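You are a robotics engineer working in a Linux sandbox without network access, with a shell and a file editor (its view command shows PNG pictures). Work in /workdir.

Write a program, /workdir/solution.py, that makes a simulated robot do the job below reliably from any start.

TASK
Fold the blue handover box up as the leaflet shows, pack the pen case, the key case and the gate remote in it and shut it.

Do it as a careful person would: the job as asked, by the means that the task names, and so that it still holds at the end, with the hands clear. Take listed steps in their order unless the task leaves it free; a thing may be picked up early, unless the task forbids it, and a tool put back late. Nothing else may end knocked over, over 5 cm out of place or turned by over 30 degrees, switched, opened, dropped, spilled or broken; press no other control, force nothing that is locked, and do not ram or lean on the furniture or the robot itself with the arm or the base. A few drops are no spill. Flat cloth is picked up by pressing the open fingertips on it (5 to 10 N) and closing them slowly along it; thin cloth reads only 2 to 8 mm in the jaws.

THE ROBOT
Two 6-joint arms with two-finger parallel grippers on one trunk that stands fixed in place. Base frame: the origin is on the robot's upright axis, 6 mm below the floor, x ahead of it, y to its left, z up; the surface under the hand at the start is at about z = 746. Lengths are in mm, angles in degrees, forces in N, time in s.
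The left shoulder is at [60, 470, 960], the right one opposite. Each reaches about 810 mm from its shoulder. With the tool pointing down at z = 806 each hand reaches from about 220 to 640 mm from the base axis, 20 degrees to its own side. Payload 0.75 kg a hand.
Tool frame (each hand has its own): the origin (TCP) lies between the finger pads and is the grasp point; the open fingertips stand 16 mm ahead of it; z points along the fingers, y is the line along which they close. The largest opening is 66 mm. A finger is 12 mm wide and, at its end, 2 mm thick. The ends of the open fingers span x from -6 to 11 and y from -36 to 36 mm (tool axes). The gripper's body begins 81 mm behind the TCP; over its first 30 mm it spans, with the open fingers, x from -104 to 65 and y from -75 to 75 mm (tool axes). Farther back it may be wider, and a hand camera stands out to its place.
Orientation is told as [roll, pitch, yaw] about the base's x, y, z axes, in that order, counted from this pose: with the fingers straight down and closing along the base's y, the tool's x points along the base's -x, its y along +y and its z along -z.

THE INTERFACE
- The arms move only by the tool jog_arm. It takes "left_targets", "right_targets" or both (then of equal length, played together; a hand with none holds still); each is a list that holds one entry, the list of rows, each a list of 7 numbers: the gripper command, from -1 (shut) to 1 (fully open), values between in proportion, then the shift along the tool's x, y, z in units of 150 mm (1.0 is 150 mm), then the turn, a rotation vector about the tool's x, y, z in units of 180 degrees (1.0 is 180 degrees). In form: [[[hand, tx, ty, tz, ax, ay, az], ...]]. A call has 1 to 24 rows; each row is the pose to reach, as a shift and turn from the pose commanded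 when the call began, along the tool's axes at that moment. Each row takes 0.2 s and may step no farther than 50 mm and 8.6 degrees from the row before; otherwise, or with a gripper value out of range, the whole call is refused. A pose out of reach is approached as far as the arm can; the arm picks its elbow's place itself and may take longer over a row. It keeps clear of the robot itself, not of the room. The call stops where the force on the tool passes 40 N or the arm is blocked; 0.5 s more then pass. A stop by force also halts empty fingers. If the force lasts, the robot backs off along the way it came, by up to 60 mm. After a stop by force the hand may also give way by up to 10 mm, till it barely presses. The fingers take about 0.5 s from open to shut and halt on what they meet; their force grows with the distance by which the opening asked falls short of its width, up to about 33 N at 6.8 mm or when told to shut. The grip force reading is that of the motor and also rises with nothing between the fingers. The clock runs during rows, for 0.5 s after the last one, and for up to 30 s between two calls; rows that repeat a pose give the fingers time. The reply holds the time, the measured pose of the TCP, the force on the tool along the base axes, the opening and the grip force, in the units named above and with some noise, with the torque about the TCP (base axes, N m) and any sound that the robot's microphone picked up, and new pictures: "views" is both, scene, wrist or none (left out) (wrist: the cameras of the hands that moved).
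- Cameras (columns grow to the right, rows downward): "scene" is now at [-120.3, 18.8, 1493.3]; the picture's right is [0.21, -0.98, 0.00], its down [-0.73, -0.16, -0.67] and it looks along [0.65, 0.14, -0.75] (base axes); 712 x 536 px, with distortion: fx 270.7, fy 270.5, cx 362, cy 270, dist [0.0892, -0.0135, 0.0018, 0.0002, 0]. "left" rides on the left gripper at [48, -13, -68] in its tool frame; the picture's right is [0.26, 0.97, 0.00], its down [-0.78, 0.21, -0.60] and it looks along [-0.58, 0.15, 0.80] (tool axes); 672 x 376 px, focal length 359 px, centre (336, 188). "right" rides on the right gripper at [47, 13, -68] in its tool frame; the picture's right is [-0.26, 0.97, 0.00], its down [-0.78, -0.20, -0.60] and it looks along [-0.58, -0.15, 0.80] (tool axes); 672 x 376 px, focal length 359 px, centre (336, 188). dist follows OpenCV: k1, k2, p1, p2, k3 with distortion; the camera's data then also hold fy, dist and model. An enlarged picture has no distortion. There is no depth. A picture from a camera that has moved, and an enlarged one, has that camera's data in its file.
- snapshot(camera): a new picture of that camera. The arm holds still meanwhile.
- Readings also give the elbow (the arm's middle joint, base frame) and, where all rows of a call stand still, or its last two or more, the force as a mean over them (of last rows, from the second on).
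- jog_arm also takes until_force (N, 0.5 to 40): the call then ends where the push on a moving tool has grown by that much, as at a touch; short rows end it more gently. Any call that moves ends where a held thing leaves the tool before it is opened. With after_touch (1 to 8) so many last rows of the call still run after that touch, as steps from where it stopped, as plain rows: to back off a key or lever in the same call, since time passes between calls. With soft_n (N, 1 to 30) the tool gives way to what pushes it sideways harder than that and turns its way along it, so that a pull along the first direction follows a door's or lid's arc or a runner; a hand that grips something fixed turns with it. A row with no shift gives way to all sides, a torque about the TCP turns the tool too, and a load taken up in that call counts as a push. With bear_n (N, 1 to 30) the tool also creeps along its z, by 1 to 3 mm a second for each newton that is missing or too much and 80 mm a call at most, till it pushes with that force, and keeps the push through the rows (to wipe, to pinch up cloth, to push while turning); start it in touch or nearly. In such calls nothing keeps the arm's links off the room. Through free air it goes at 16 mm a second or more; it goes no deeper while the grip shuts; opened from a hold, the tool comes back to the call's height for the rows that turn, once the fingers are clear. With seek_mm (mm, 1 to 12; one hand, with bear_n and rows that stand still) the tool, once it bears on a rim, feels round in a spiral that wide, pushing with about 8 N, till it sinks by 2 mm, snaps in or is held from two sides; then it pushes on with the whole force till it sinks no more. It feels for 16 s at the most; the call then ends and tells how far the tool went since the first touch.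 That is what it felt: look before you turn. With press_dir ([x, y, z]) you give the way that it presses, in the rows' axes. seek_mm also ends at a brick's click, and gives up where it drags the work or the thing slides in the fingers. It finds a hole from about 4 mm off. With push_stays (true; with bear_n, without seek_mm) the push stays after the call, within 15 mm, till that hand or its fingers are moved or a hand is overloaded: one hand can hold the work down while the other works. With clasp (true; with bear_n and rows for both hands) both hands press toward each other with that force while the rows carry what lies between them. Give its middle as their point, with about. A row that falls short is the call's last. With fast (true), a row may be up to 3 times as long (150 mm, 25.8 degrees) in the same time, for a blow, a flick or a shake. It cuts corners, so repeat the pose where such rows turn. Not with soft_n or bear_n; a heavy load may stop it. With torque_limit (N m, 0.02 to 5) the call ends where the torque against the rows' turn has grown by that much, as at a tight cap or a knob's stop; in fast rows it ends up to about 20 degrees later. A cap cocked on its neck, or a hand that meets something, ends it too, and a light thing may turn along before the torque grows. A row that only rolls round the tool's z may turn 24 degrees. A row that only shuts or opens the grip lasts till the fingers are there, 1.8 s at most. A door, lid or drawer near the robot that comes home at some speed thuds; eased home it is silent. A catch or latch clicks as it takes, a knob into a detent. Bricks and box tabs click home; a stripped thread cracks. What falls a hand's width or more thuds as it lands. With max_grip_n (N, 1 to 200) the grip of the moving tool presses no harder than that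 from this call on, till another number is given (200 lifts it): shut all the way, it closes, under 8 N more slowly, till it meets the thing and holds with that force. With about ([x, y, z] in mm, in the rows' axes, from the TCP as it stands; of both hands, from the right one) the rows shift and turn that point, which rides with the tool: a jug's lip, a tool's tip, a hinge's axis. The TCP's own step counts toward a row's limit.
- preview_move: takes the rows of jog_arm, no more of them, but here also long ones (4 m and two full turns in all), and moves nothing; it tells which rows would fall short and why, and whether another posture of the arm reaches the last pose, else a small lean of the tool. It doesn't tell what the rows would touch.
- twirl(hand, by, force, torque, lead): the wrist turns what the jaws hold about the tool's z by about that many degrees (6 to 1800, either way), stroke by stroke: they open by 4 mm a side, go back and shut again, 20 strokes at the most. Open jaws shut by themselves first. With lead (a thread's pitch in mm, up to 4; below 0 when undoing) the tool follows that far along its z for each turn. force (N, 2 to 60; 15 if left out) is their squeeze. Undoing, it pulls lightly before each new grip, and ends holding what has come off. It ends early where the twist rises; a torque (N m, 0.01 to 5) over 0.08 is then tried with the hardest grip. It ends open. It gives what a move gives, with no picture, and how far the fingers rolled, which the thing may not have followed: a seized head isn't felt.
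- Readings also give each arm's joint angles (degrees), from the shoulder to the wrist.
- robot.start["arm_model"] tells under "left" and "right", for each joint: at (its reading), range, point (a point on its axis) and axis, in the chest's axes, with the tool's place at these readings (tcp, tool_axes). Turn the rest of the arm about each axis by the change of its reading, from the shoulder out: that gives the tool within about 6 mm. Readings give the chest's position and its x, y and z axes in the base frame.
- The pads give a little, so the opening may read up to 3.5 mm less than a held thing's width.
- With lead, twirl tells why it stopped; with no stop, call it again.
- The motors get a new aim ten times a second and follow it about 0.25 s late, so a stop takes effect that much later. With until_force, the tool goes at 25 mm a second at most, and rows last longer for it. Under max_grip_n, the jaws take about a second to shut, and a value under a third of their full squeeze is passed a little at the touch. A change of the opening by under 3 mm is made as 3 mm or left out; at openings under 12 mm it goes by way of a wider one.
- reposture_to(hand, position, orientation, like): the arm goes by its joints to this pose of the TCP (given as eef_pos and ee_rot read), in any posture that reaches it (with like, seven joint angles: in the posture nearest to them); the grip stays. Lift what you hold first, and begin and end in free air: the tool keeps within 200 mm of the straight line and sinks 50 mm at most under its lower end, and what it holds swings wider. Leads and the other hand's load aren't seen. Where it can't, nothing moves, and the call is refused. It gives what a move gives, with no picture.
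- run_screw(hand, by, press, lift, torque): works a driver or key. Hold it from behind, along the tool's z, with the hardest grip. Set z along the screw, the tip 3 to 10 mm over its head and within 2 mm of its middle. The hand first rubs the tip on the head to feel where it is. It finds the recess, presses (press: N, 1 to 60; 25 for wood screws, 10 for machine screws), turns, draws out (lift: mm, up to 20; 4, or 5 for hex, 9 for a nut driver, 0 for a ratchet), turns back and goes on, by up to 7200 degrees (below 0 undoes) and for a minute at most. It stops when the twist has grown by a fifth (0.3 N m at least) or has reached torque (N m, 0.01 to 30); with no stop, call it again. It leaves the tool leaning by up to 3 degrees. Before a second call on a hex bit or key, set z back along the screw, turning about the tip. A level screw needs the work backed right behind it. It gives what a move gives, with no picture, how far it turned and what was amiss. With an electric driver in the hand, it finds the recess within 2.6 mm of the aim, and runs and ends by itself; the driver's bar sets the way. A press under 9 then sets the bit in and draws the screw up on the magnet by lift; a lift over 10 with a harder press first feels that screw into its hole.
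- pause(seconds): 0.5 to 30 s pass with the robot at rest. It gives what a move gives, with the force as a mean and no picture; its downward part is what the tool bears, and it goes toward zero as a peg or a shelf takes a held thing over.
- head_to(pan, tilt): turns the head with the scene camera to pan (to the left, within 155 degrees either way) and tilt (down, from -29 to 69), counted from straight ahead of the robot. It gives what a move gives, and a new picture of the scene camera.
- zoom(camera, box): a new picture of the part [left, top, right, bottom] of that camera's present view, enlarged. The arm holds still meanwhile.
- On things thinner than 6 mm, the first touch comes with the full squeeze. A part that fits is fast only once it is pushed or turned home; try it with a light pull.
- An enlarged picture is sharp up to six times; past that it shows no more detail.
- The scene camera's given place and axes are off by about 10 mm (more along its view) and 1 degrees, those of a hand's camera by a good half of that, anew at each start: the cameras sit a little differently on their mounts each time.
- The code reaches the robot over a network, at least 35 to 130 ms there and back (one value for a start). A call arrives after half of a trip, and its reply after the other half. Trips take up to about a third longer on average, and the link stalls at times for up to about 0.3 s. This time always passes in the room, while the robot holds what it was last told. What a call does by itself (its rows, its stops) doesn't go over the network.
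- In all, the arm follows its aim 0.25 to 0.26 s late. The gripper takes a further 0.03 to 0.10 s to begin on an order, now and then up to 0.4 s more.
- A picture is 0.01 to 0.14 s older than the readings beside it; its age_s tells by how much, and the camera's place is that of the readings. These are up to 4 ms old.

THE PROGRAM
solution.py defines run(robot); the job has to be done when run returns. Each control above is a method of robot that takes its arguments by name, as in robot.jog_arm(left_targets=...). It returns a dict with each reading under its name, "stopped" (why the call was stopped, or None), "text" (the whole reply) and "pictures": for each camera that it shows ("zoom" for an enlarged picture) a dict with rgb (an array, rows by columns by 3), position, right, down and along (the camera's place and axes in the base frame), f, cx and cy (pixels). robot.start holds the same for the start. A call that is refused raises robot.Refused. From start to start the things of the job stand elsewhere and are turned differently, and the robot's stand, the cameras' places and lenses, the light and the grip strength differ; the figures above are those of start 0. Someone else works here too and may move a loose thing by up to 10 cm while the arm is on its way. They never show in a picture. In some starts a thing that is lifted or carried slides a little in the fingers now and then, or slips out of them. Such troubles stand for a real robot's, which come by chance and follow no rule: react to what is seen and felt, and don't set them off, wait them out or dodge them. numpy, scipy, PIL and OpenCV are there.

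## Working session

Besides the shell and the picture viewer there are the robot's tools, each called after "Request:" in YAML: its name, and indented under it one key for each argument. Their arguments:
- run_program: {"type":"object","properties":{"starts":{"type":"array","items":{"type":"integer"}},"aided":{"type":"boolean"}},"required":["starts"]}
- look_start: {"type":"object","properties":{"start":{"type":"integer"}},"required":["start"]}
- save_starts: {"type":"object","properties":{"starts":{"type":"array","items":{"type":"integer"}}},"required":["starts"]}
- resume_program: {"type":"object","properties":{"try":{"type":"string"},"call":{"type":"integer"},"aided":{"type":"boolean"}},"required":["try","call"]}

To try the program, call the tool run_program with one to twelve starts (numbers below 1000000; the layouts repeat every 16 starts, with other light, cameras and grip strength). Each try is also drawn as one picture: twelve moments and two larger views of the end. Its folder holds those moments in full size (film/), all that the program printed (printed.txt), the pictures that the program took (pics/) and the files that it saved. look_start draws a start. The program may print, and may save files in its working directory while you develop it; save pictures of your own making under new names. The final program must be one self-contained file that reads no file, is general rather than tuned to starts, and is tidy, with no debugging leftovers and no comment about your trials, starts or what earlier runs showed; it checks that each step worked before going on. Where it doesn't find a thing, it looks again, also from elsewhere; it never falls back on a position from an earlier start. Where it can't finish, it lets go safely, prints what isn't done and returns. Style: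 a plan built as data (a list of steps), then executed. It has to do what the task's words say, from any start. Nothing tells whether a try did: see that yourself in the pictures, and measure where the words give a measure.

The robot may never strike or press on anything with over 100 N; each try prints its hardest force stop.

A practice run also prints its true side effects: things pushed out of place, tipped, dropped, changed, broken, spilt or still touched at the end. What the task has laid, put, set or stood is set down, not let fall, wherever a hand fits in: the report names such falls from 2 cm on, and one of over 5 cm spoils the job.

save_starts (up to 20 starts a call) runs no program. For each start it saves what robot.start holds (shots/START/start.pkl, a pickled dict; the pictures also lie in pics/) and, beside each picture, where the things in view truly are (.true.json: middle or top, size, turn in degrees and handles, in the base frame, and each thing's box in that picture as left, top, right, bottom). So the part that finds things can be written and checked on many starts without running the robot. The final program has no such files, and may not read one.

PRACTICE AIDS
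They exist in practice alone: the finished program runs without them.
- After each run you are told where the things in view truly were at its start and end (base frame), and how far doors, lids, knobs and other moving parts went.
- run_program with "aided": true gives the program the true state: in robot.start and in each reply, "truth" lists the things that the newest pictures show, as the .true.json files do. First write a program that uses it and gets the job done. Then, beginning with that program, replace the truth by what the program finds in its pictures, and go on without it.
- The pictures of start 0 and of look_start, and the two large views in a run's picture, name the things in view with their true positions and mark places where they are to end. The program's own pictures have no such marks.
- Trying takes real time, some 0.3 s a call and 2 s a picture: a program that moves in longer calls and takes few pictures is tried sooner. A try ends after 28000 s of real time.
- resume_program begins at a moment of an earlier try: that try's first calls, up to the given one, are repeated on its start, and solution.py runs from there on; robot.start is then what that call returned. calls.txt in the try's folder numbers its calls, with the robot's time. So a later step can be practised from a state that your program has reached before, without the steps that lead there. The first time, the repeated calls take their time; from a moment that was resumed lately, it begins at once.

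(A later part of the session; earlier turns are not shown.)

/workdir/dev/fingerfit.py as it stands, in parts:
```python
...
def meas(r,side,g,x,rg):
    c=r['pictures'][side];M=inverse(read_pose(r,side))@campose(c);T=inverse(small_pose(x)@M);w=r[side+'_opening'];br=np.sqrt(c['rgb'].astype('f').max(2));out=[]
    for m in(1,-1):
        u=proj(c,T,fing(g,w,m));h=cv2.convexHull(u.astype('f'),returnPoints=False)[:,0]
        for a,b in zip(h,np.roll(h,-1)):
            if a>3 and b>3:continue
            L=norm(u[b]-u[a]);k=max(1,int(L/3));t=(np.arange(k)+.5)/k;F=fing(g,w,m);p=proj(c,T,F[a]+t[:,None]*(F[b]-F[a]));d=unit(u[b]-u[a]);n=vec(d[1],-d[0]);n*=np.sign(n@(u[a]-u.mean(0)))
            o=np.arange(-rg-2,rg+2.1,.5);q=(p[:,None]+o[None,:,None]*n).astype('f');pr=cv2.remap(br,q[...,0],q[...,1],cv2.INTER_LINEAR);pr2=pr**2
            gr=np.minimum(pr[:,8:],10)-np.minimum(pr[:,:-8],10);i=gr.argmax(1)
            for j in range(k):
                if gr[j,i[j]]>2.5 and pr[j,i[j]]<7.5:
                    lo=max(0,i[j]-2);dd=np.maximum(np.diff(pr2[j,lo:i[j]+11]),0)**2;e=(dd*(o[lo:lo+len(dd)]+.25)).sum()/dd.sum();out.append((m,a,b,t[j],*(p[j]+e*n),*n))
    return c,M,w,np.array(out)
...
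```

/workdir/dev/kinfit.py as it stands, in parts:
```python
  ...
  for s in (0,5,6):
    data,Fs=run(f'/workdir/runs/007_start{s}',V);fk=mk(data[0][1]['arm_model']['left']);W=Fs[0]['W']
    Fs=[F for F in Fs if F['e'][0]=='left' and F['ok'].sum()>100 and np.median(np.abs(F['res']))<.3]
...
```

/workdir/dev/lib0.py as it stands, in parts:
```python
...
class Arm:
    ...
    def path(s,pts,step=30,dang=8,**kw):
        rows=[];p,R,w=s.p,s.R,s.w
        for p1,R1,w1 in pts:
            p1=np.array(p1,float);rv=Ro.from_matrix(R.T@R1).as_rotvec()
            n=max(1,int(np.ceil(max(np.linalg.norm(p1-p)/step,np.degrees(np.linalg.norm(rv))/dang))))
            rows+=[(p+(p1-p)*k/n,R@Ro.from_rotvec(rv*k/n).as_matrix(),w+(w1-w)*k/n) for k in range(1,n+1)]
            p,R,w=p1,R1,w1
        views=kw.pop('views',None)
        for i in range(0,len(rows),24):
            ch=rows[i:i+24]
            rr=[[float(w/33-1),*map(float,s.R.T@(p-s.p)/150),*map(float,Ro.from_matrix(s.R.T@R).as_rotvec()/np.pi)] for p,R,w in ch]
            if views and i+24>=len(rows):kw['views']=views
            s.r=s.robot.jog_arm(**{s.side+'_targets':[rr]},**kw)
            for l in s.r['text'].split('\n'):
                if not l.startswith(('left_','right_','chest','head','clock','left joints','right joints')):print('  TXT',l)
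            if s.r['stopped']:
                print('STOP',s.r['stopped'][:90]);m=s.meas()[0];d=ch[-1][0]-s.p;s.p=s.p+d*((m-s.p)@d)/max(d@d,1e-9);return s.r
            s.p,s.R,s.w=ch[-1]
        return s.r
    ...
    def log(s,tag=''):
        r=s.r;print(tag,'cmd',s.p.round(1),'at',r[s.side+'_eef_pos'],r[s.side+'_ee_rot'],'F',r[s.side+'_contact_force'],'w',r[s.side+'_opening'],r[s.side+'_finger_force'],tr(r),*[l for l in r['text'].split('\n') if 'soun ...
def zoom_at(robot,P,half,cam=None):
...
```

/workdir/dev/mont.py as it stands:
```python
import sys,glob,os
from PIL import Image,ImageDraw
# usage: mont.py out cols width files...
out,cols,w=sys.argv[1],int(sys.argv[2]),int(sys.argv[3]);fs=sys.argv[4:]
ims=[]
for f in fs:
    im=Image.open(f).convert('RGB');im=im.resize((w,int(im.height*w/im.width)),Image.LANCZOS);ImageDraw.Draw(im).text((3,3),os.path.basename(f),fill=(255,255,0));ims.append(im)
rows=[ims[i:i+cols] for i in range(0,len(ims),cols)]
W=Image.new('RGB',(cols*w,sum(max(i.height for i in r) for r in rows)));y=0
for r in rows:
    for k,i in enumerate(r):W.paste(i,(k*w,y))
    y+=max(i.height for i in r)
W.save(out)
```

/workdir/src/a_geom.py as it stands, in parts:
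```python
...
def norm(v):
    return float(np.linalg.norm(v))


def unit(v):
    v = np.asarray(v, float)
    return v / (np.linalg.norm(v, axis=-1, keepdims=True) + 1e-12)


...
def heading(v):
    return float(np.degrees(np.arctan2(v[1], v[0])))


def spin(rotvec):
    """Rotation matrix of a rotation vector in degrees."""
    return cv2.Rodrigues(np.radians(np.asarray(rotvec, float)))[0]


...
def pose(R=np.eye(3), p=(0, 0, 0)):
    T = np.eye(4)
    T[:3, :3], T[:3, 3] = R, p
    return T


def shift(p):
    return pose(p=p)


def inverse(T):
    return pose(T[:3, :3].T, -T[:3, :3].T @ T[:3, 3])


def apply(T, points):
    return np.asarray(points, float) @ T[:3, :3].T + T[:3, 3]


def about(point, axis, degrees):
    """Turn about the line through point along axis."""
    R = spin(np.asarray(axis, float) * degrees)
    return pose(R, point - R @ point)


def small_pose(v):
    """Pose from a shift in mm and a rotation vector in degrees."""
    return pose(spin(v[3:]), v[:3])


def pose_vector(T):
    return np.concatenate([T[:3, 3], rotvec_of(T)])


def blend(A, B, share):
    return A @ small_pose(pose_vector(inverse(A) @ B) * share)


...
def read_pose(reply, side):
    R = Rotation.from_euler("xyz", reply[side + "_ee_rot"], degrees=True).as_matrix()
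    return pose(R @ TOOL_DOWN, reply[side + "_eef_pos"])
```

View /workdir/pics/m.png

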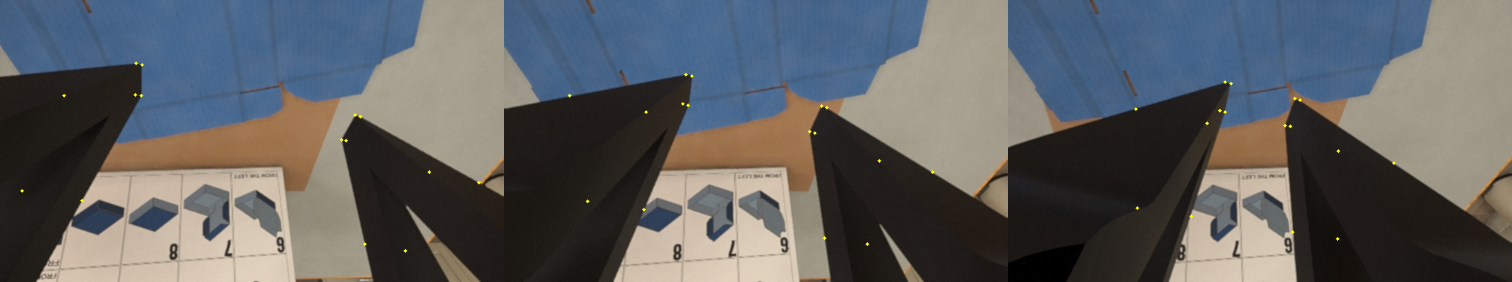

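```bash
cd /workdir
cat > src/b_arm.py <<'E'


# ---------------------------------------------------------------- arms

class Trouble(Exception):
    """A step did not work."""


OPEN = 66.0
TIP = vec(4.7, 0.0, 16.0)
JOINT_LOW = vec(-170, -100, 24, -170, 12, -170)
JOINT_HIGH = vec(170, 67, 170, 170, 122, 170)
# A joint rests short of its command by these weights of [load, way, way * |load|], in degrees.
LAG_GUESS = np.array([[0, 0.18, 0], [-0.155, 0.4, 0.07], [-0.16, 0.45, 0.06],
                      [-0.3, 0.3, 0], [-0.3, 0.33, 0], [0, 0.3, 0]])
LAG_DOUBT = np.array([[0.01, 0.1, 0.01], [0.08, 0.2, 0.04], [0.1, 0.2, 0.05],
                      [0.3, 0.15, 0.1], [0.3, 0.15, 0.1], [0.01, 0.15, 0.01]])


def fingertip(finger, opening):
    """End of one finger's pad (finger is +1 or -1, or 0 for the middle) in the tool frame."""
    return TIP + Y * finger * opening / 2


def tool_at(point, R, finger=0, opening=0.0):
    """Tool pose with orientation R that puts a fingertip at point."""
    return pose(R, point - R @ fingertip(finger, opening))


class Arm:
    """One arm: its kinematics, the errors of its readings, and the lag of its soft joints."""

    def __init__(self, robot, side):
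        self.robot, self.side = robot, side
        model = robot.start["arm_model"][side]
        points = np.array(model["point"]) + robot.start["chest position"]
        self.shoulder = points[1]
        upper = points[3] - points[1]
        self.upper = norm(upper)
        self.crook = heading(vec(upper[2], upper @ unit(np.cross(model["axis"][1], Z)))) - model["at"][1]
        self.fore = norm(points[5] - points[3])
        self.hand = norm(np.subtract(model["tcp"], model["point"][5]))
        self.offsets, self.base = np.zeros(6), np.zeros(3)
        self.reply = robot.start
        self.command = read_pose(robot.start, side)
        self.mount = inverse(self.command) @ camera_pose(robot.start["pictures"][side])
        self.aim = self.joints()
        self.way = np.zeros(6)
        self.grip = OPEN
        self.lag = LAG_GUESS.copy()
        self.lag_cov = np.array([np.diag(d ** 2) for d in LAG_DOUBT])

    def links(self, q):
        """Points and axes of the joints, and the tool pose, as the motors reckon them."""
        turn = spin(Z * q[0])
        elbow = self.shoulder + turn @ spin(Y * (q[1] + self.crook)) @ Z * self.upper
        fore = turn @ spin(Y * (q[1] + q[2])) @ spin(Z * q[3])
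        wrist = elbow + fore[:, 2] * self.fore
        R = fore @ spin(Y * q[4]) @ spin(Z * q[5])
        points = np.array([self.shoulder, self.shoulder, elbow, wrist, wrist, wrist])
        axes = np.array([Z, turn[:, 1], turn[:, 1], fore[:, 2], fore[:, 1], R[:, 2]])
        return points, axes, pose(R, wrist + R[:, 2] * self.hand)

    def angles(self, T):
        """Inverse of links."""
        reach = T[:3, 3] - T[:3, 2] * self.hand - self.shoulder
        bend = (reach @ reach - self.upper ** 2 - self.fore ** 2) / (2 * self.upper * self.fore)
        bend = np.degrees(np.arccos(np.clip(bend, -1, 1)))
        lean = (heading(vec(reach[2], norm(reach[:2])))
                - heading(vec(self.upper + self.fore * cos(bend), self.fore * sin(bend))))
        W = (spin(Z * heading(reach)) @ spin(Y * (lean + bend))).T @ T[:3, :3]
        return vec(heading(reach), lean - self.crook, bend + self.crook, heading(W[:, 2]),
                   heading(vec(W[2, 2], norm(W[:2, 2]))), heading(vec(-W[2, 0], W[2, 1])))

    def load(self, q):
        """Rough torque of the arm's own weight on each joint, in N m."""
        points, axes, T = self.links(q)
        weights = [(1, 7.8, 0.3 * points[1] + 0.7 * points[2]), (2, 7.2, 0.38 * points[2] + 0.62 * points[3]),
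                   (5, 7.2, apply(T, (-8, 0, -108)))]
        torque = np.zeros(6)
        for last, newtons, centre in weights:
            torque[:last + 1] += (np.cross(centre - points, -Z * newtons) * axes).sum(1)[:last + 1] / 1000
        return torque

    def joints(self):
        return self.angles(read_pose(self.reply, self.side))

    def true_pose(self, q):
        return shift(self.base) @ self.links(q + self.offsets)[2]

    def solve(self, T):
        return self.angles(shift(-self.base) @ T) - self.offsets

    def margin(self, T):
        """Degrees by which the joints stay inside their range at this pose."""
        q = self.solve(T)
        return min((q - JOINT_LOW).min(), (JOINT_HIGH - q).min())

    @property
    def tool(self):
        return self.true_pose(self.joints())

    @property
    def target(self):
        return self.true_pose(self.aim)

    @property
    def opening(self):
        return self.reply[self.side + "_opening"]

    @property
    def force(self):
        return np.array(self.reply[self.side + "_contact_force"])

    def tip(self, finger=0):
        return apply(self.tool, fingertip(finger, self.opening))

    def lag_terms(self, q, way):
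        load = self.load(q)
        return np.stack([load, way, way * np.abs(load)], axis=1)

    def learn_lag(self):
        """Refine the lag model from where a move through free air came to rest."""
        q = self.joints()
        terms, lags = self.lag_terms(q, self.way), self.angles(self.command) - q
        for j in np.flatnonzero(np.abs(self.way) > 0.99):
            gain = self.lag_cov[j] @ terms[j] / (terms[j] @ self.lag_cov[j] @ terms[j] + 0.12 ** 2)
            self.lag[j] += gain * np.clip(lags[j] - self.lag[j] @ terms[j], -0.6, 0.6)
            self.lag_cov[j] -= np.outer(gain, terms[j] @ self.lag_cov[j])

    def steps_along(self, waypoints, pace, turn):
        """Joint angles and openings, row by row, along straight lines through (pose, opening) waypoints."""
        steps, T, grip = [], self.target, self.grip
        for goal, opening in waypoints:
            if self.margin(goal) < -4:
                raise Trouble(f"the {self.side} arm cannot reach its next pose")
            move = pose_vector(inverse(T) @ goal)
            count = max(1, int(np.ceil(max(norm(move[:3]) / pace, norm(move[3:]) / turn))))
            for share in np.arange(1, count + 1) / count:
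                steps.append((self.solve(blend(T, goal, share)), grip + (opening - grip) * share))
            T, grip = goal, opening
        return steps

    def rows_for(self, steps):
        """Rows of one call that lead the joints through steps, with their lag allowed for."""
        rows, origin = [], inverse(self.command)
        for q, grip in steps:
            self.way = np.clip(self.way + (q - self.aim) / 0.06, np.maximum(self.way - 1, -1), np.minimum(self.way + 1, 1))
            self.aim, self.grip = q, grip
            self.command = self.links(q + (self.lag * self.lag_terms(q, self.way)).sum(1))[2]
            move = pose_vector(origin @ self.command)
            rows.append([float(np.clip(2 * grip / OPEN - 1, -1, 1)), *(move[:3] / 150).tolist(), *(move[3:] / 180).tolist()])
        return rows

    def play(self, steps, **options):
        """Run steps. Returns False if the robot stopped short."""
        for first in range(0, len(steps), 24):
            rows = self.rows_for(steps[first:first + 24])
            self.reply = self.robot.jog_arm(**{self.side + "_targets": [rows]}, **options)
            if self.reply["stopped"] or "commanded pose" in self.reply["text"]:
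                self.command = read_pose(self.reply, self.side)
                self.aim, self.way = self.joints(), np.zeros(6)
                return False
        return True

    def follow(self, waypoints, pace=8.0, turn=4.0, **options):
        return self.play(self.steps_along(waypoints, pace, turn), **options)

    def move(self, T, opening=None, pace=8.0, turn=4.0, **options):
        return self.follow([(T, self.grip if opening is None else opening)], pace, turn, **options)

    def jaws(self, opening, rows=2, **options):
        return self.play([(self.aim, opening)] * rows, **options)

    def swing(self, goal, opening, height):
        """Go to goal through free air, with the fingertips at this height or more on the way."""
        def raised(T):
            return shift(Z * max(0.0, height + 25 - T[2, 3])) @ T

        start, end = raised(self.target), raised(goal)
        steps = self.steps_along([(start, self.grip)], 25, 6)
        q0, q1 = self.solve(start), self.solve(end)
        fine = [self.true_pose(q0 + (q1 - q0) * share) for share in np.linspace(0, 1, 21)]
        moves = [pose_vector(inverse(a) @ b) for a, b in zip(fine, fine[1:])]
        count = 1 + int(20 * max(max(norm(m[:3]) / 36, norm(m[3:]) / 6.5) for m in moves))
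        for share in np.arange(1, count + 1) / count:
            T = raised(self.true_pose(q0 + (q1 - q0) * share))
            steps.append((self.solve(T), self.grip + (opening - self.grip) * share))
        count = 2 + int((end[2, 3] - goal[2, 3]) / 16)
        steps += [(self.solve(blend(end, goal, sin(90 * share))), opening) for share in np.arange(1, count + 1) / count]
        if self.margin(goal) < -4 or not self.play(steps + steps[-1:]):
            raise Trouble(f"the {self.side} arm did not get to its next pose")
        self.learn_lag()
E
cat > src/c_box.py <<'E'


# ---------------------------------------------------------------- the box
# Box frame: origin in the middle of the floor panel, y toward the lid, z up.

CARD = 3.0
SIDE_X, WALL_Y, EAR_Y, WING_X = 94.0, 79.0, 75.5, 89.7
SIDE_H, WALL_H, TOP_W, INNER_H, LID_L, WING_H, FLAP_H = 50.8, 51.5, 6.7, 48.6, 147.9, 42.8, 42.8


def mirrored(half):
    return half + [(-x, y) for x, y in reversed(half)]


def blank_panels():
    """name: (parent, a point on the crease, the crease's axis, outline), all on the flat blank."""
    panels = {
        "floor": (None, None, None, mirrored([(94, -79), (94, 79)])),
        "front": ("floor", (0, -79), -X, mirrored([(95.7, -130.5), (95.7, -79)])),
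        "top": ("front", (0, -130.5), -X, mirrored([(90.8, -137.2), (91, -130.5)])),
        "inner": ("top", (0, -137.2), -X, mirrored([(33.8, -185.8), (36.2, -188.8), (67.3, -188.8),
                                                    (69.4, -185.8), (88.2, -185.8), (90.8, -137.2)])),
        "back": ("floor", (0, 79), X, mirrored([(94.3, 79), (94.3, 130.5)])),
        "lid": ("back", (0, 130.5), X, mirrored([(90, 130.5), (90, 278.4)])),
        "flap": ("lid", (0, 278.4), X, mirrored([(84.9, 278.4), (73.2, 321.2)])),
    }
    for s in (-1, 1):
        def outline(*points):
            return [(s * x, y) for x, y in points][::s]

        panels["side", s] = ("floor", (s * SIDE_X, 0), -s * Y, outline((94, -75.7), (144.8, -75.7), (144.8, 75.7), (94, 75.7)))
        panels["front ear", s] = (("side", s), (0, -EAR_Y), -X,
                                  outline((97, -75.5), (97, -135.5), (133, -135.5), (142.9, -115.3), (142.9, -75.5)))
        panels["back ear", s] = (("side", s), (0, EAR_Y), X,
                                 outline((142.9, 75.5), (142.9, 114.2), (133, 134), (97, 134), (97, 75.5)))
        panels["wing", s] = ("lid", (s * WING_X, 0), -s * Y,
                             outline((90, 136.6), (98, 138.4), (106.2, 143.8), (114.5, 152.6), (122.9, 165.1),
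                                     (132.5, 183.3), (132.5, 254.9), (90, 271.6)))
    return panels


PANELS = blank_panels()
NAMES = list(PANELS)
OUTLINES = [np.array(p[3], np.float32) for p in PANELS.values()]
SLOTS = [np.array([(s * 33.5, -74.9), (s * 33.5, -70.3), (s * 70, -70.3), (s * 70, -74.9)][::s], np.float32) for s in (-1, 1)]


def panel_map():
    """Which panel lies at each half millimetre of the flat blank (-1 for none)."""
    chart = np.full((1200, 800), -1, np.int32)
    for index, outline in list(enumerate(OUTLINES)) + [(-1, slot) for slot in SLOTS]:
        cv2.fillPoly(chart, [np.round((outline + 200) * 2).astype(np.int32)], index)
    return chart


PANEL_MAP = panel_map()


def panel_at(points):
    cells = np.clip(np.round((points[..., :2] + 200) * 2), 0, (799, 1199)).astype(int)
    return PANEL_MAP[cells[..., 1], cells[..., 0]]


def cut_edges():
    """Samples along the cut edges of the blank: panel, place, and outward direction."""
    samples = []
    for index, outline in list(enumerate(OUTLINES)) + [(0, slot) for slot in SLOTS]:
        for a, b in zip(outline, np.roll(outline, -1, axis=0)):
            count = int(norm(b - a) / 3)
            out = unit(vec(b[1] - a[1], a[0] - b[0]))
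            for share in (np.arange(count) + 0.5) / max(count, 1):
                point = a + (b - a) * share
                if panel_at(point + out) < 0:
                    samples.append((index, *point, 0, *out, 0))
    samples = np.array(samples)
    return samples[:, 0].astype(int), samples[:, 1:4], samples[:, 4:]


EDGE_PANEL, EDGE_POINT, EDGE_OUT = cut_edges()


def carried_by(name):
    """Indices of the panels that move with this panel's crease."""
    return [NAMES.index(name)] + [i for child in NAMES if PANELS[child][0] == name for i in carried_by(child)]


class Box:
    """Pose of the box and the angles of its creases."""

    def __init__(self, T, folds=None):
        self.T = T
        self.folds = dict(folds or dict.fromkeys(NAMES[1:], 0.0))

    def folded(self, changes):
        return Box(self.T, {**self.folds, **changes})

    def at(self, x, y, z):
        return apply(self.T, (x, y, z))

    def frames(self):
        """For each panel, the pose that takes flat blank coordinates to the room."""
        frames = {"floor": self.T}
        for name in NAMES[1:]:
            parent, point, axis, _ = PANELS[name]
            frames[name] = frames[parent] @ about(vec(*point, 0), axis, self.folds[name])
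        return frames

    def cast(self, eye, rays):
        """First panel that each ray from eye meets (-1 for none), and how many ray lengths away."""
        panel, depth = np.full(len(rays), -1), np.full(len(rays), np.inf)
        for index, T in enumerate(self.frames().values()):
            origin, way = apply(inverse(T), eye), rays @ T[:3, :3]
            along = (np.sign(origin[2]) * CARD / 2 - origin[2]) / (way[:, 2] + 1e-9)
            hit = (along > 0) & (along < depth) & (panel_at(origin + way * along[:, None]) == index)
            panel[hit], depth[hit] = index, along[hit]
        return panel, depth
E
cat > src/d_vision.py <<'E'


# ---------------------------------------------------------------- seeing

def camera_pose(picture):
    u, _, v = np.linalg.svd(np.stack([picture["right"], picture["down"], picture["along"]], axis=1))
    return pose(u @ v, picture["position"])


class View:
    """A picture with the pose of its camera."""

    def __init__(self, picture, T):
        self.picture, self.T = picture, T
        self.rgb = picture["rgb"].astype(np.float32)
        self.light = self.rgb.max(axis=2)
        tint = self.rgb[..., 2] - self.rgb[..., 0]
        card = tint > np.maximum(18, 0.3 * self.light)
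        self.blue = np.clip(tint / np.median(np.append(tint[card], 60)), -1, 1.2).astype(np.float32)

    def project(self, points):
        p = self.picture
        local = apply(inverse(self.T), points)
        xy = local[..., :2] / np.maximum(local[..., 2:], 1.0)
        if "dist" in p:
            r2 = np.minimum((xy ** 2).sum(-1, keepdims=True), 3)
            xy = xy * (1 + p["dist"][0] * r2 + p["dist"][1] * r2 ** 2)
        return xy * (p["f"], p.get("fy", p["f"])) + (p["cx"] - 0.5, p["cy"] - 0.5)

    def sample(self, image, pixels, outside=np.nan):
        pixels = np.clip(pixels, -99, 9999).astype(np.float32)
        return cv2.remap(image, pixels[..., 0], pixels[..., 1], cv2.INTER_LINEAR, borderValue=outside)

    def from_above(self, image, corner, shape, cell):
        """The image laid on the level plane through corner; rows run along y, columns along x."""
        rows, columns = np.indices(shape)
        return self.sample(image, self.project(corner + cell * (columns[..., None] * X + rows[..., None] * Y)), 0)

    def slopes(self, points, normals):
        """Pixels along the image normals for each millimetre that the points move."""
        here = self.project(points)
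        return np.stack([((self.project(points + 0.1 * axis) - here) * normals).sum(1) * 10 for axis in (X, Y, Z)], axis=1)


def twist_columns(slopes, points, frame):
    """Change of each edge's place for a shift (mm) and turn (degrees) of the points in this frame."""
    turning = np.radians(np.cross(points - frame[:3, 3], slopes))
    return np.hstack([slopes @ frame[:3, :3], turning @ frame[:3, :3]])


def robust_step(J, misses, scale, drift, doubt):
    """Gauss-Newton step that discounts outliers and pulls back toward the first guess."""
    step, prior = np.zeros(J.shape[1]), 1 / np.square(doubt)
    for spread in (3, 2, 1.4, 1, 1):
        weights = 1 / (1 + ((misses - J @ step) / (scale * spread)) ** 2) ** 2 / (2 * scale) ** 2
        H = J.T @ (J * weights[:, None])
        step = np.linalg.solve(H + np.diag(prior), J.T @ (weights * misses) - prior * drift)
    return step, H


FINGER = np.array([(x, y, z) for z, xs, ys in ((16, (-0.25, 9.73), (0.03, 1.72)), (-16, (-11.58, 16.12), (3.07, 15.6)))
                   for x in xs for y in ys])


def finger_edges(view, reach):
    """Outline points of the open fingers, their image normals, and how far off the picture shows them."""
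    points, normals = [], []
    for finger in (1, -1):
        corners = (FINGER + Y * OPEN / 2) * (1, finger, 1)
        pixels = view.project(corners)
        hull = cv2.convexHull(pixels.astype(np.float32), returnPoints=False)[:, 0]
        for a, b in zip(hull, np.roll(hull, -1)):
            if min(a, b) < 4:
                run = pixels[b] - pixels[a]
                count = 1 + int(norm(run) / 4)
                points += [corners[a] + (corners[b] - corners[a]) * (k + 0.5) / count for k in range(count)]
                normals += [unit(vec(run[1], -run[0]))] * count
    points, normals = np.array(points), np.array(normals)
    offsets = np.arange(-reach - 3, reach + 3.1, 0.5)
    light = view.sample(view.light, view.project(points)[:, None] + normals[:, None] * offsets[:, None], 0)
    root = np.sqrt(np.minimum(light, 100))
    rise = np.where(root[:, :-10] < 7.5, root[:, 10:] - root[:, :-10], 0)
    window = rise.argmax(1)[:, None] + np.arange(10)
    weights = np.maximum(np.take_along_axis(np.diff(light), window, axis=1), 1e-3) ** 2
    misses = (weights * (offsets[window] + 0.25)).sum(1) / weights.sum(1)
    found = rise.max(1) > 2.5
    return points[found], normals[found], misses[found]


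def fit_mount(views, mount):
    """True pose of a hand camera in the tool frame, from how the open fingers look."""
    drift = np.zeros(6)
    for reach in (70, 50, 30, 15, 8, 4, 3):
        rows, misses = [], []
        for view in views:
            view.T = inverse(small_pose(drift)) @ mount
            points, normals, miss = finger_edges(view, reach)
            rows.append(twist_columns(view.slopes(points, normals), points, np.eye(4)))
            misses.append(miss)
        drift += robust_step(np.vstack(rows), np.concatenate(misses), reach / 4, drift, vec(6, 6, 6, 0.15, 0.15, 0.15))[0]
    return inverse(small_pose(drift)) @ mount


def find_blank(view, height):
    """Rough pose of the flat blank on a table of about this height, or None."""
    cell, corner = 5.0, vec(-350, -900, height)
    votes = np.where(view.blue > 0.5, 1.0, np.where(view.blue < -0.15, -1.0, 0.0) * (view.light > 75))
    chart = view.from_above(votes.astype(np.float32), corner, (400, 310), cell)
    best = (0.0, None)
    for yaw in range(0, 360, 3):
        shape = np.full((141, 141), 0, np.float32)
        for outline in OUTLINES:
            cv2.fillPoly(shape, [np.round(outline @ spin(Z * yaw)[:2, :2].T / cell + 70).astype(np.int32)], 1)
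        pattern = 2 * shape - cv2.dilate(shape, np.ones((7, 7)))
        _, score, _, (column, row) = cv2.minMaxLoc(cv2.matchTemplate(chart, pattern, cv2.TM_CCORR) / shape.sum())
        if score > best[0]:
            best = score, pose(spin(Z * yaw), corner + cell * vec(column + 70, row + 70, 0))
    return best[1] if best[0] > 0.6 else None


def rim_edges(view, reach):
    """Rim points of the flat blank, their image normals, and how far off the picture shows them."""
    points = EDGE_POINT + Z * CARD / 2
    pixels = view.project(points)
    run = unit(view.project(points + np.cross(Z, EDGE_OUT)) - pixels)
    normals = np.stack([-run[:, 1], run[:, 0]], axis=1)
    offsets = np.arange(-reach - 6, reach + 6.1, 0.5)
    probes = pixels[:, None] + normals[:, None] * offsets[:, None]
    blue, light = view.sample(view.blue, probes), view.sample(view.light, probes)
    before, after = blue[:, 12:-13] - 0.3, blue[:, 13:-12] - 0.3
    edge = ((before >= 0) & (after < 0) & (blue[:, 6:-19] > 0.55) & (np.minimum(blue[:, 19:-6], blue[:, 25:]) < 0)
            & (np.maximum(light[:, 19:-6], light[:, 25:]) > 70))
    places = np.where(edge, offsets[12:-13] + 0.5 * before / (before - after + 1e-9), np.inf)
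    misses = places[np.arange(len(points)), np.abs(places).argmin(1)]
    found = np.isfinite(misses)
    return points[found], normals[found], misses[found]


def fit_camera(view):
    """Refine view.T, a camera's pose in the flat blank's frame. Returns the fit's weight matrix, or None."""
    for reach in (60, 50, 40, 30, 20, 12, 8, 5, 3, 3):
        points, normals, misses = rim_edges(view, reach)
        J = -twist_columns(view.slopes(points, normals), points, view.T)
        step, H = robust_step(J, misses, reach / 5, np.zeros(6), vec(12, 12, 12, 4, 4, 4))
        view.T = view.T @ small_pose(step)
    if (np.abs(misses) < 0.7).sum() < max(90, 0.75 * len(misses)):
        return None
    return np.linalg.cholesky(np.linalg.inv(np.linalg.inv(H) + np.diag([0.1] * 3 + [0.004] * 3))).T
E
cat > src/e_cell.py <<'E'


# ---------------------------------------------------------------- the work place

TABLE_GUESS = 742.0


class Cell:
    """The robot, and what it knows of the things on the table."""

    def __init__(self, robot):
        self.robot = robot
        self.left, self.right = Arm(robot, "left"), Arm(robot, "right")
        self.head = robot.start["pictures"]["scene"]
        self.head_pose = camera_pose(self.head)
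        self.table = TABLE_GUESS
        self.box = None

    def overview(self):
        return View(self.robot.snapshot(camera="scene")["pictures"]["scene"], self.head_pose)

    def close_up(self, points):
        """Enlarged picture from the head that holds all these points."""
        pixels = View(self.head, self.head_pose).project(points)
        size = self.head["rgb"].shape[1::-1]
        corners = np.clip([pixels.min(0) - 7, pixels.max(0) + 8], 0, size)
        reply = self.robot.zoom(camera="scene", box=[int(v) for v in corners.ravel()])
        return View(reply["pictures"]["zoom"], self.head_pose)

    def hand_view(self, arm):
        return View(self.robot.snapshot(camera=arm.side)["pictures"][arm.side], arm.tool @ arm.mount)

    def park(self, arm):
        side = np.sign(arm.shoulder[1])
        arm.swing(pose(TOOL_DOWN, arm.shoulder + vec(250, side * 60, 110)), OPEN, self.table + 240)

    def sight_blank(self):
        """Pose of the flat blank as the head sees it."""
        T = find_blank(self.overview(), self.table + CARD / 2)
        if T is None:
            raise Trouble("the flat blank is not in view")
        view = self.close_up(apply(T, EDGE_POINT))
        view.T = inverse(T) @ self.head_pose
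        if fit_camera(view) is None:
            raise Trouble("the blank's outline does not fit")
        return self.head_pose @ inverse(view.T)


def level(T):
    return pose(spin(Z * heading(T[:3, 0])), T[:3, 3])


def leaning(arm, point, lean, yaw):
    """Fingers down, then turned about the upright by yaw and leant away from the arm's shoulder."""
    return spin(np.cross(unit((point - arm.shoulder) * (1, 1, 0)), Z) * lean) @ spin(Z * yaw) @ TOOL_DOWN


def find_the_blank(cell):
    for arm in (cell.left, cell.right):
        cell.park(arm)
    for pan, tilt in ((8, 48), (30, 48), (-15, 48)):
        cell.head = cell.robot.head_to(pan=pan, tilt=tilt)["pictures"]["scene"]
        cell.head_pose = camera_pose(cell.head)
        try:
            T = cell.sight_blank()
        except Trouble:
            continue
        cell.box = Box(level(T))
        cell.head_pose = cell.box.T @ inverse(T) @ cell.head_pose
        cell.table = T[2, 3] - CARD / 2
        return
    raise Trouble("the flat blank was not found")


def survey_poses(cell, arm):
    """Varied tool poses from which the hand camera sees the blank."""
    centre = cell.box.at(0, 40, 0)
    out = unit((centre - arm.shoulder) * (1, 1, 0))
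    across = np.cross(Z, out)
    poses = []
    for lean, cant, yaw, distance in ((10, 0, 0, 380), (35, 20, 50, 330), (20, -15, 110, 300), (55, 0, 150, 360),
                                      (0, 20, 30, 280), (35, -20, -50, 380), (20, 15, -110, 300), (25, 0, -10, 270)):
        for extra in range(0, 60, 5):
            R = spin(-across * (lean + extra * 0.4)) @ spin(out * cant) @ spin(Z * (heading(out) + yaw)) @ TOOL_DOWN
            sight = R @ unit(arm.mount[:3, 2] - 0.15 * arm.mount[:3, 1])
            T = pose(R, centre - out * extra * 2 - sight * (distance + 3 * extra) - R @ arm.mount[:3, 3])
            T[2, 3] = max(T[2, 3], cell.table + 130, 990 if T[0, 3] < 280 else 0)
            if arm.margin(T) > 8:
                poses.append(T)
                break
    return poses


def calibrate(cell, side):
    """Find the arm's joint offsets and camera mount from pictures of the flat blank."""
    arm = getattr(cell, side)
    shots = []
    for T in survey_poses(cell, arm):
        arm.swing(T, OPEN, cell.table + 100)
        shots.append((arm.joints(), cell.hand_view(arm)))
    cell.park(arm)
    arm.mount = fit_mount([view for _, view in shots], arm.mount)
    for _ in range(2):
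        fits = []
        for q, view in shots:
            view.T = inverse(cell.box.T) @ arm.true_pose(q) @ arm.mount
            weight = fit_camera(view)
            if weight is not None:
                fits.append((q, cell.box.T @ view.T, weight))

        def misfit(x):
            arm.offsets, arm.base = x[:6], x[6:]
            return np.concatenate([x / np.repeat((2.5, 15), (6, 3))] + [
                weight @ pose_vector(inverse(T) @ arm.true_pose(q) @ arm.mount) for q, T, weight in fits])

        misses = misfit(least_squares(misfit, np.zeros(9), loss="soft_l1").x)[9:]
    print('calib', side, len(shots), len(fits), arm.offsets, arm.base, np.abs(misses).reshape(-1, 6).max(1))  #DEV
    if len(fits) < 4 or np.median(np.abs(misses)) > 2:
        raise Trouble(f"the {side} hand's pictures of the blank do not agree")
E
cat > dev/dbg.py <<'E'
import sys,pickle,time,glob
np.set_printoptions(suppress=True,linewidth=220,precision=1)
TN={'left side':('side',-1),'right side':('side',1),'left front ear':('front ear',-1),'right front ear':('front ear',1),'left back ear':('back ear',-1),'right back ear':('back ear',1),'front wall':'front','wall top':'top','inner wall':'inner','back wall':'back','lid':'lid','lid flap':'flap','left lid wing':('wing',-1),'right lid wing':('wing',1)}
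SH={('side',-1):'L',('side',1):'R',('front ear',-1):'LF',('front ear',1):'RF',('back ear',-1):'LB',('back ear',1):'RB','front':'F','top':'T','inner':'I','back':'B','lid':'lid','flap':'flap',('wing',-1):'LW',('wing',1):'RW'}
class Spy:
    """Development wrapper: logs extra reply text, keeps the newest truth."""
    def __init__(s,robot):
        s._r=robot;s.start=robot.start;s.Refused=robot.Refused;s.n=0;s.folds={};s.seen={};s.box=None;s.clock=0;s.things={};s._truth(robot.start)
        sys.stdout=open('log.txt','w',buffering=1)
    def _truth(s,r):
        if r.get('truth'):
            s.seen={TN[t['name'][18:]]:t['now'] for t in r['truth'] if t['name'][18:] in TN};s.folds.update(s.seen)
            s.things.update({t['name']:t for t in r['truth']});s.box=s.things.get('blue handover box')
    def __getattr__(s,k):
        def f(**kw):
            r=getattr(s._r,k)(**kw);s.n+=1;s._truth(r);s.clock=r.get('clock',s.clock)
            if k in('jog_arm','reposture_to','pause'):
                for l in r['text'].split('\n'):
                    if not l.startswith(('left_','right_','chest','head','clock','left joints','right joints','stops so far')):print('  TXT',s.n,l[:260])
            return r
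        return f
    def tr(s,all=False):
        if not s.box:return ''
        return f"box{[int(v) for v in s.box['centre']]},{s.box['yaw']:.0f},t{s.box['tilt']} "+' '.join(f"{SH[k]}{'=' if k in s.seen else '~'}{s.folds[k]:.0f}" for k in SH if k in s.folds and abs(s.folds[k])>.7)
def note(cell,tag,arm=None,finger=0,pic=None):
    r=cell.robot;arm=arm or cell.left;B=inverse(cell.box.T)
    if pic and 'w' in pic: cell.hand_view(arm)
    if pic and 's' in pic: cell.close_up(apply(cell.box.T,[(x,y,z) for x in(-130,130) for y in ((-140,140) if 'l' not in pic else (-100,300)) for z in (0,70)]))
    print(f'[{r.n} {r.clock:.0f}s] {tag} aim',apply(B@arm.target,fingertip(finger,arm.opening)),'tip',apply(B,arm.tip(finger)),'F',B[:3,:3]@arm.force,'w',arm.opening,arm.reply[arm.side+'_finger_force'],r.tr())
def save(cell,tag):
    r=cell.robot;cell.robot=cell.left.robot=cell.right.robot=None
    d={k:v for k,v in cell.__dict__.items() if k not in('left','right','box')}
    pickle.dump((d,cell.left.__dict__,cell.right.__dict__,cell.box.__dict__,r.n,r.folds),open(f'state_{tag}.pkl','wb'));cell.robot=cell.left.robot=cell.right.robot=r
    print(f'SAVED {tag} at call {r.n}')
def load(robot,path):
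    d,l,r,b,n,f=pickle.load(open('/workdir/runs/'+path,'rb'));cell=Cell.__new__(Cell);cell.__dict__.update(d)
    cell.left=Arm.__new__(Arm);cell.right=Arm.__new__(Arm);cell.box=Box.__new__(Box)
    cell.left.__dict__.update(l);cell.right.__dict__.update(r);cell.box.__dict__.update(b)
    cell.robot=cell.left.robot=cell.right.robot=robot;robot.n=n;robot.folds={**f,**robot.folds};return cell
E
cat > dev/mk.sh <<'E'
#!/bin/bash
# dev/mk.sh < experiment  : solution.py = src + dbg + experiment
cd /workdir; cat > dev/exp.py; cat src/*.py dev/dbg.py dev/exp.py > solution.py; python3 -m py_compile solution.py
E
cat > dev/show.sh <<'E'
#!/bin/bash
# dev/show.sh [cols width sedrange] : log + montage of last run's pictures -> pics/m.png
cd /workdir; D=${D:-$(ls -d runs/* | tail -1)}; echo $D; cut -c1-230 $D/log.txt | tail -${N:-60}
[ -n "$1" ] && python3 dev/mont.py pics/m.png $1 $2 $(ls $D/pics/*.png | tail -$3)
true
E
chmod +x dev/*.sh; bash dev/mk.sh <<'E'
def run(robot):
    robot=Spy(robot);cell=Cell(robot)
    find_the_blank(cell);print(cell.box.T[:3,3],heading(cell.box.T[:3,0]),robot.tr())
    for s in('left','right'):
        calibrate(cell,s);print((getattr(cell,s).lag*100).T)
    save(cell,'cal')
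E
python3 - <<'E'
import glob,pickle,time
exec(''.join(open(f).read() for f in sorted(glob.glob('/workdir/src/*.py'))))
np.set_printoptions(suppress=True,linewidth=220,precision=1)
class R:pass
for s in (0,5,6):
    d=pickle.load(open(f'/workdir/runs/007_start{s}/data.pkl','rb'));r=R();r.start=d[0][1];c=Cell(r)
    for a in(c.left,c.right):print(a.upper,a.crook,a.fore,a.hand,a.joints(),r.start[a.side+'_joint angles'],pose_vector(inverse(a.tool)@a.command))
    t=time.time();T=find_blank(View(d[1][1]['pictures']['scene'],c.head_pose),743);print(T[:3,3],heading(T[:3,0]),time.time()-t)
    v=View(d[2][1]['pictures']['zoom'],inverse(T)@c.head_pose);print(fit_camera(v) is not None,pose_vector(c.head_pose@inverse(v.T)))
    print(pose_vector(fit_mount([View(e[1]['pictures']['left'],None) for e in d[3:9]],c.left.mount)@inverse(c.left.mount)))
    c.box=Box(T)
    for a in(c.left,c.right):print([p[:3,3].round().tolist() for p in survey_poses(c,a)])
E
```

```text
305.7982014335597 11.229074517803586 300.0266154860265 199.82164547415778 [-50.8  10.2  80.4   0.1  90.2 -50.6] [50.8, 10.2, 0.0, 80.4, 0.0, 90.2, 50.5] [ 0. -0.  0.  0. -0.  0.]
305.8963223054503 11.229953801812188 300.00316664995387 199.72596225829028 [51.1 11.7 83.9 -0.1 85.2 51. ] [51.1, 11.8, 0.0, 83.9, 0.0, 85.3, 50.8] [-0.  0.  0.  0.  0. -0.]
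[470. 185. 743.] -5.999999999999997 0.2035207748413086
True [459.2 180.9 754.9  -0.3  -0.4  -6.5]
[ 5.9  0.1  2.2  0.2  0.2 -0. ]
[[310.0, 283.0, 983.0], [270.0, 152.0, 990.0], [444.0, 216.0, 958.0], [269.0, 302.0, 1003.0], [364.0, 155.0, 891.0], [371.0, 475.0, 872.0], [438.0, 291.0, 946.0], [348.0, 292.0, 872.0]]
[[327.0, 50.0, 993.0], [497.0, 3.0, 872.0], [438.0, 63.0, 987.0], [411.0, -106.0, 978.0], [452.0, -56.0, 947.0], [174.0, 156.0, 990.0], [352.0, 94.0, 1044.0], [361.0, 104.0, 872.0]]
305.84201804199495 11.227283843894895 299.9824328189903 199.72528633100018 [-21.4   5.6 100.    0.1  75.3 -21.3] [21.3, 5.6, 0.0, 100.0, -0.1, 75.3, 21.2] [ 0.  0.  0. -0.  0. -0.]
305.87196667887036 11.22895102692042 300.0225658179731 199.73309690684715 [62.8 30.  68.8  0.  82.3 62.5] [62.8, 30.0, 0.0, 68.7, 0.1, 82.3, 62.4] [ 0. -0. -0.  0.  0. -0.]
[385. 260. 743.] 6.000000000000001 0.18163204193115234
True [398.9 267.6 723.6   0.2   0.8   7.6]
[-4.3 -5.6 -2.2  0.   0.3  0. ]
[[215.0, 350.0, 990.0], [181.0, 217.0, 990.0], [351.0, 291.0, 958.0], [244.0, 337.0, 990.0], [275.0, 225.0, 990.0], [265.0, 544.0, 990.0], [340.0, 364.0, 947.0], [252.0, 360.0, 990.0]]
[[249.0, 80.0, 997.0], [436.0, 84.0, 872.0], [360.0, 111.0, 997.0], [363.0, -37.0, 977.0], [400.0, 20.0, 948.0], [76.0, 170.0, 990.0], [267.0, 128.0, 1053.0], [287.0, 164.0, 872.0]]
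305.8246719936114 11.239420663413203 299.90675217473853 199.8241476899126 [-40.3   5.7  83.2  -0.1  91.9 -40.1] [40.2, 5.8, 0.0, 83.2, 0.1, 91.9, 40.0] [ 0.  0.  0. -0.  0.  0.]
305.8335821979006 11.237804644946255 300.0320149584041 199.72205686903987 [52.9 20.2 73.  -0.1 87.6 52.6] [52.9, 20.3, 0.0, 72.9, 0.0, 87.7, 52.5] [ 0.  0.  0. -0. -0. -0.]
[455. 215. 743.] 18.0 0.18291330337524414
True [449.9 213.9 748.5  -0.1  -0.2  17. ]
[-2.9  2.3 10.4 -0.3 -0.2  0.2]
[[279.0, 308.0, 990.0], [240.0, 177.0, 990.0], [412.0, 245.0, 958.0], [260.0, 316.0, 996.0], [335.0, 181.0, 892.0], [334.0, 500.0, 872.0], [404.0, 318.0, 947.0], [269.0, 343.0, 990.0]]
[[306.0, 71.0, 994.0], [477.0, 34.0, 872.0], [405.0, 67.0, 996.0], [395.0, -80.0, 977.0], [436.0, -27.0, 948.0], [148.0, 168.0, 990.0], [328.0, 114.0, 1043.0], [337.0, 127.0, 872.0]]
```

Request:
run_program:
  starts: [0]
  aided: true

```text
start 0: the program crashed; ended at 117 s after 46 calls; force stops 0; side effects: none; picture: runs/008_start0/film.png
truly, at the start (base frame, mm): blue handover box middle [463.0, 194.0, 748.0], turned -6.0 degrees; pen case middle [538.0, -149.0, 761.0], turned -81.0 degrees; blue handover box inside top [464.0, 196.0, 749.0], turned -6.0 degrees; key case middle [408.0, -139.0, 761.0], turned -78.0 degrees; gate remote middle [477.0, -176.0, 760.0], turned -90.0 degrees; blue handover box left front ear middle [333.0, 103.0, 748.0], turned to -0.0 degrees (shut 90.0, open 0.0); blue handover box left side middle [344.0, 207.0, 748.0], turned to 0.0 degrees (shut 90.0, open 0.0); handover goods tray middle [475.0, -156.0, 751.0], turned -83.0 degrees; blue handover box front wall middle [452.0, 90.0, 748.0], turned to -0.0 degrees (shut 90.0, open 0.0); blue handover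 box wall top middle [449.0, 61.0, 748.0], turned to -0.0 degrees (shut 90.0, open 0.0); blue handover box left back ear middle [356.0, 311.0, 748.0], turned to 0.0 degrees (shut 90.0, open 0.0); blue handover box inner wall middle [446.0, 33.0, 748.0], turned to -0.0 degrees (shut 90.0, open 0.0); blue handover box back wall middle [475.0, 298.0, 748.0], turned to -0.0 degrees (shut 90.0, open 0.0); blue handover box right front ear middle [571.0, 77.0, 748.0], turned to -0.0 degrees (shut 90.0, open 0.0); blue handover box right side middle [582.0, 181.0, 748.0], turned to 0.0 degrees (shut 90.0, open 0.0); blue handover box left lid wing middle [377.0, 412.0, 748.0], turned to 0.0 degrees (shut 90.0, open 0.0)
truly, at the end (base frame, mm): blue handover box middle [463.0, 194.0, 748.0], turned -6.0 degrees; pen case middle [538.0, -149.0, 761.0], turned -81.0 degrees; blue handover box inside top [464.0, 196.0, 749.0], turned -6.0 degrees; key case middle [408.0, -139.0, 761.0], turned -78.0 degrees; gate remote middle [477.0, -176.0, 760.0], turned -90.0 degrees; blue handover box left front ear middle [333.0, 103.0, 748.0], turned to -0.0 degrees (shut 90.0, open 0.0); blue handover box front wall middle [452.0, 90.0, 748.0], turned to -0.0 degrees (shut 90.0, open 0.0); blue handover box wall top middle [449.0, 61.0, 748.0], turned to -0.0 degrees (shut 90.0, open 0.0); blue handover box left side middle [344.0, 207.0, 748.0], turned to 0.0 degrees (shut 90.0, open 0.0); blue handover box inner wall middle [446.0, 33.0, 748.0], turned to -0.0 degrees (shut 90.0, open 0.0); blue handover box left back ear middle [356.0, 311.0, 748.0], turned to 0.0 degrees (shut 90.0, open 0.0); blue handover box right front ear middle [571.0, 77.0, 748.0], turned to -0.0 degrees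 (shut 90.0, open 0.0); blue handover box back wall middle [475.0, 298.0, 748.0], turned to -0.0 degrees (shut 90.0, open 0.0); blue handover box right side middle [582.0, 181.0, 748.0], turned to 0.0 degrees (shut 90.0, open 0.0); blue handover box right back ear middle [594.0, 285.0, 748.0], turned to 0.0 degrees (shut 90.0, open 0.0); handover goods tray middle [475.0, -156.0, 751.0], turned -83.0 degrees
truly, parts that move: blue handover box left front ear turns from 90 (shut) to 0 (open) degrees: -0 at the start, -0 to -0 on the way, -0 at the end; blue handover box left side turns from 90 (shut) to 0 (open) degrees: 0 at the start, 0 to 0 on the way, 0 at the end; blue handover box front wall turns from 90 (shut) to 0 (open) degrees: -0 at the start, -0 to -0 on the way, -0 at the end; blue handover box wall top turns from 90 (shut) to 0 (open) degrees: -0 at the start, -0 to -0 on the way, -0 at the end; blue handover box left back ear turns from 90 (shut) to 0 (open) degrees: 0 at the start, 0 to 0 on the way, 0 at the end; blue handover box inner wall turns from 90 (shut) to 0 (open) degrees: -0 at the start, -0 to -0 on the way, -0 at the end; blue handover box back wall turns from 90 (shut) to 0 (open) degrees: -0 at the start, -0 to -0 on the way, -0 at the end; blue handover box right front ear turns from 90 (shut) to 0 (open) degrees: -0 at the start, -0 to -0 on the way, -0 at the end
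Traceback (most recent call last):
  File "solution.py", line 716, in run
    calibrate(cell,s);print((getattr(cell,s).lag*100).T)
    ~~~~~~~~~^^^^^^^^
  File "solution.py", line 654, in calibrate
    cell.park(arm)
    ~~~~~~~~~^^^^^
  File "solution.py", line 588, in park
    arm.swing(pose(TOOL_DOWN, arm.shoulder + vec(250, side * 60, 110)), OPEN, self.table + 240)
    ~~~~~~~~~^^^^^^^^^^^^^^^^^^^^^^^^^^^^^^^^^^^^^^^^^^^^^^^^^^^^^^^^^^^^^^^^^^^^^^^^^^^^^^^^^^
  File "solution.py", line 277, in swing
    steps = self.steps_along([(start, self.grip)], 25, 6)
  File "solution.py", line 232, in steps_along
    raise Trouble(f"the {self.side} arm cannot reach its next pose")
<run_path>.Trouble: the right arm cannot reach its next pose
```

```bash
cd /workdir
dev/show.sh 5 320 20
```

```text
runs/008_start0
[458.6 181.2 754.8] -6.548849927049721 box[463, 194, 748],-6,t0 
calib left 8 8 [-0.6 -0.2 -0.   1.4 -0.2  0.8] [ -4.5 -13.3   5.8] [4.  2.7 3.2 3.6 4.2 2.3 4.6 2.8]
[[ 0.  -5.2 -6.2 48.1 50.9 -0. ]
 [ 1.3 13.9 30.9 -3.3 30.7 23.4]
 [ 0.   8.4 -2.1 -2.3  3.9  0. ]]
```

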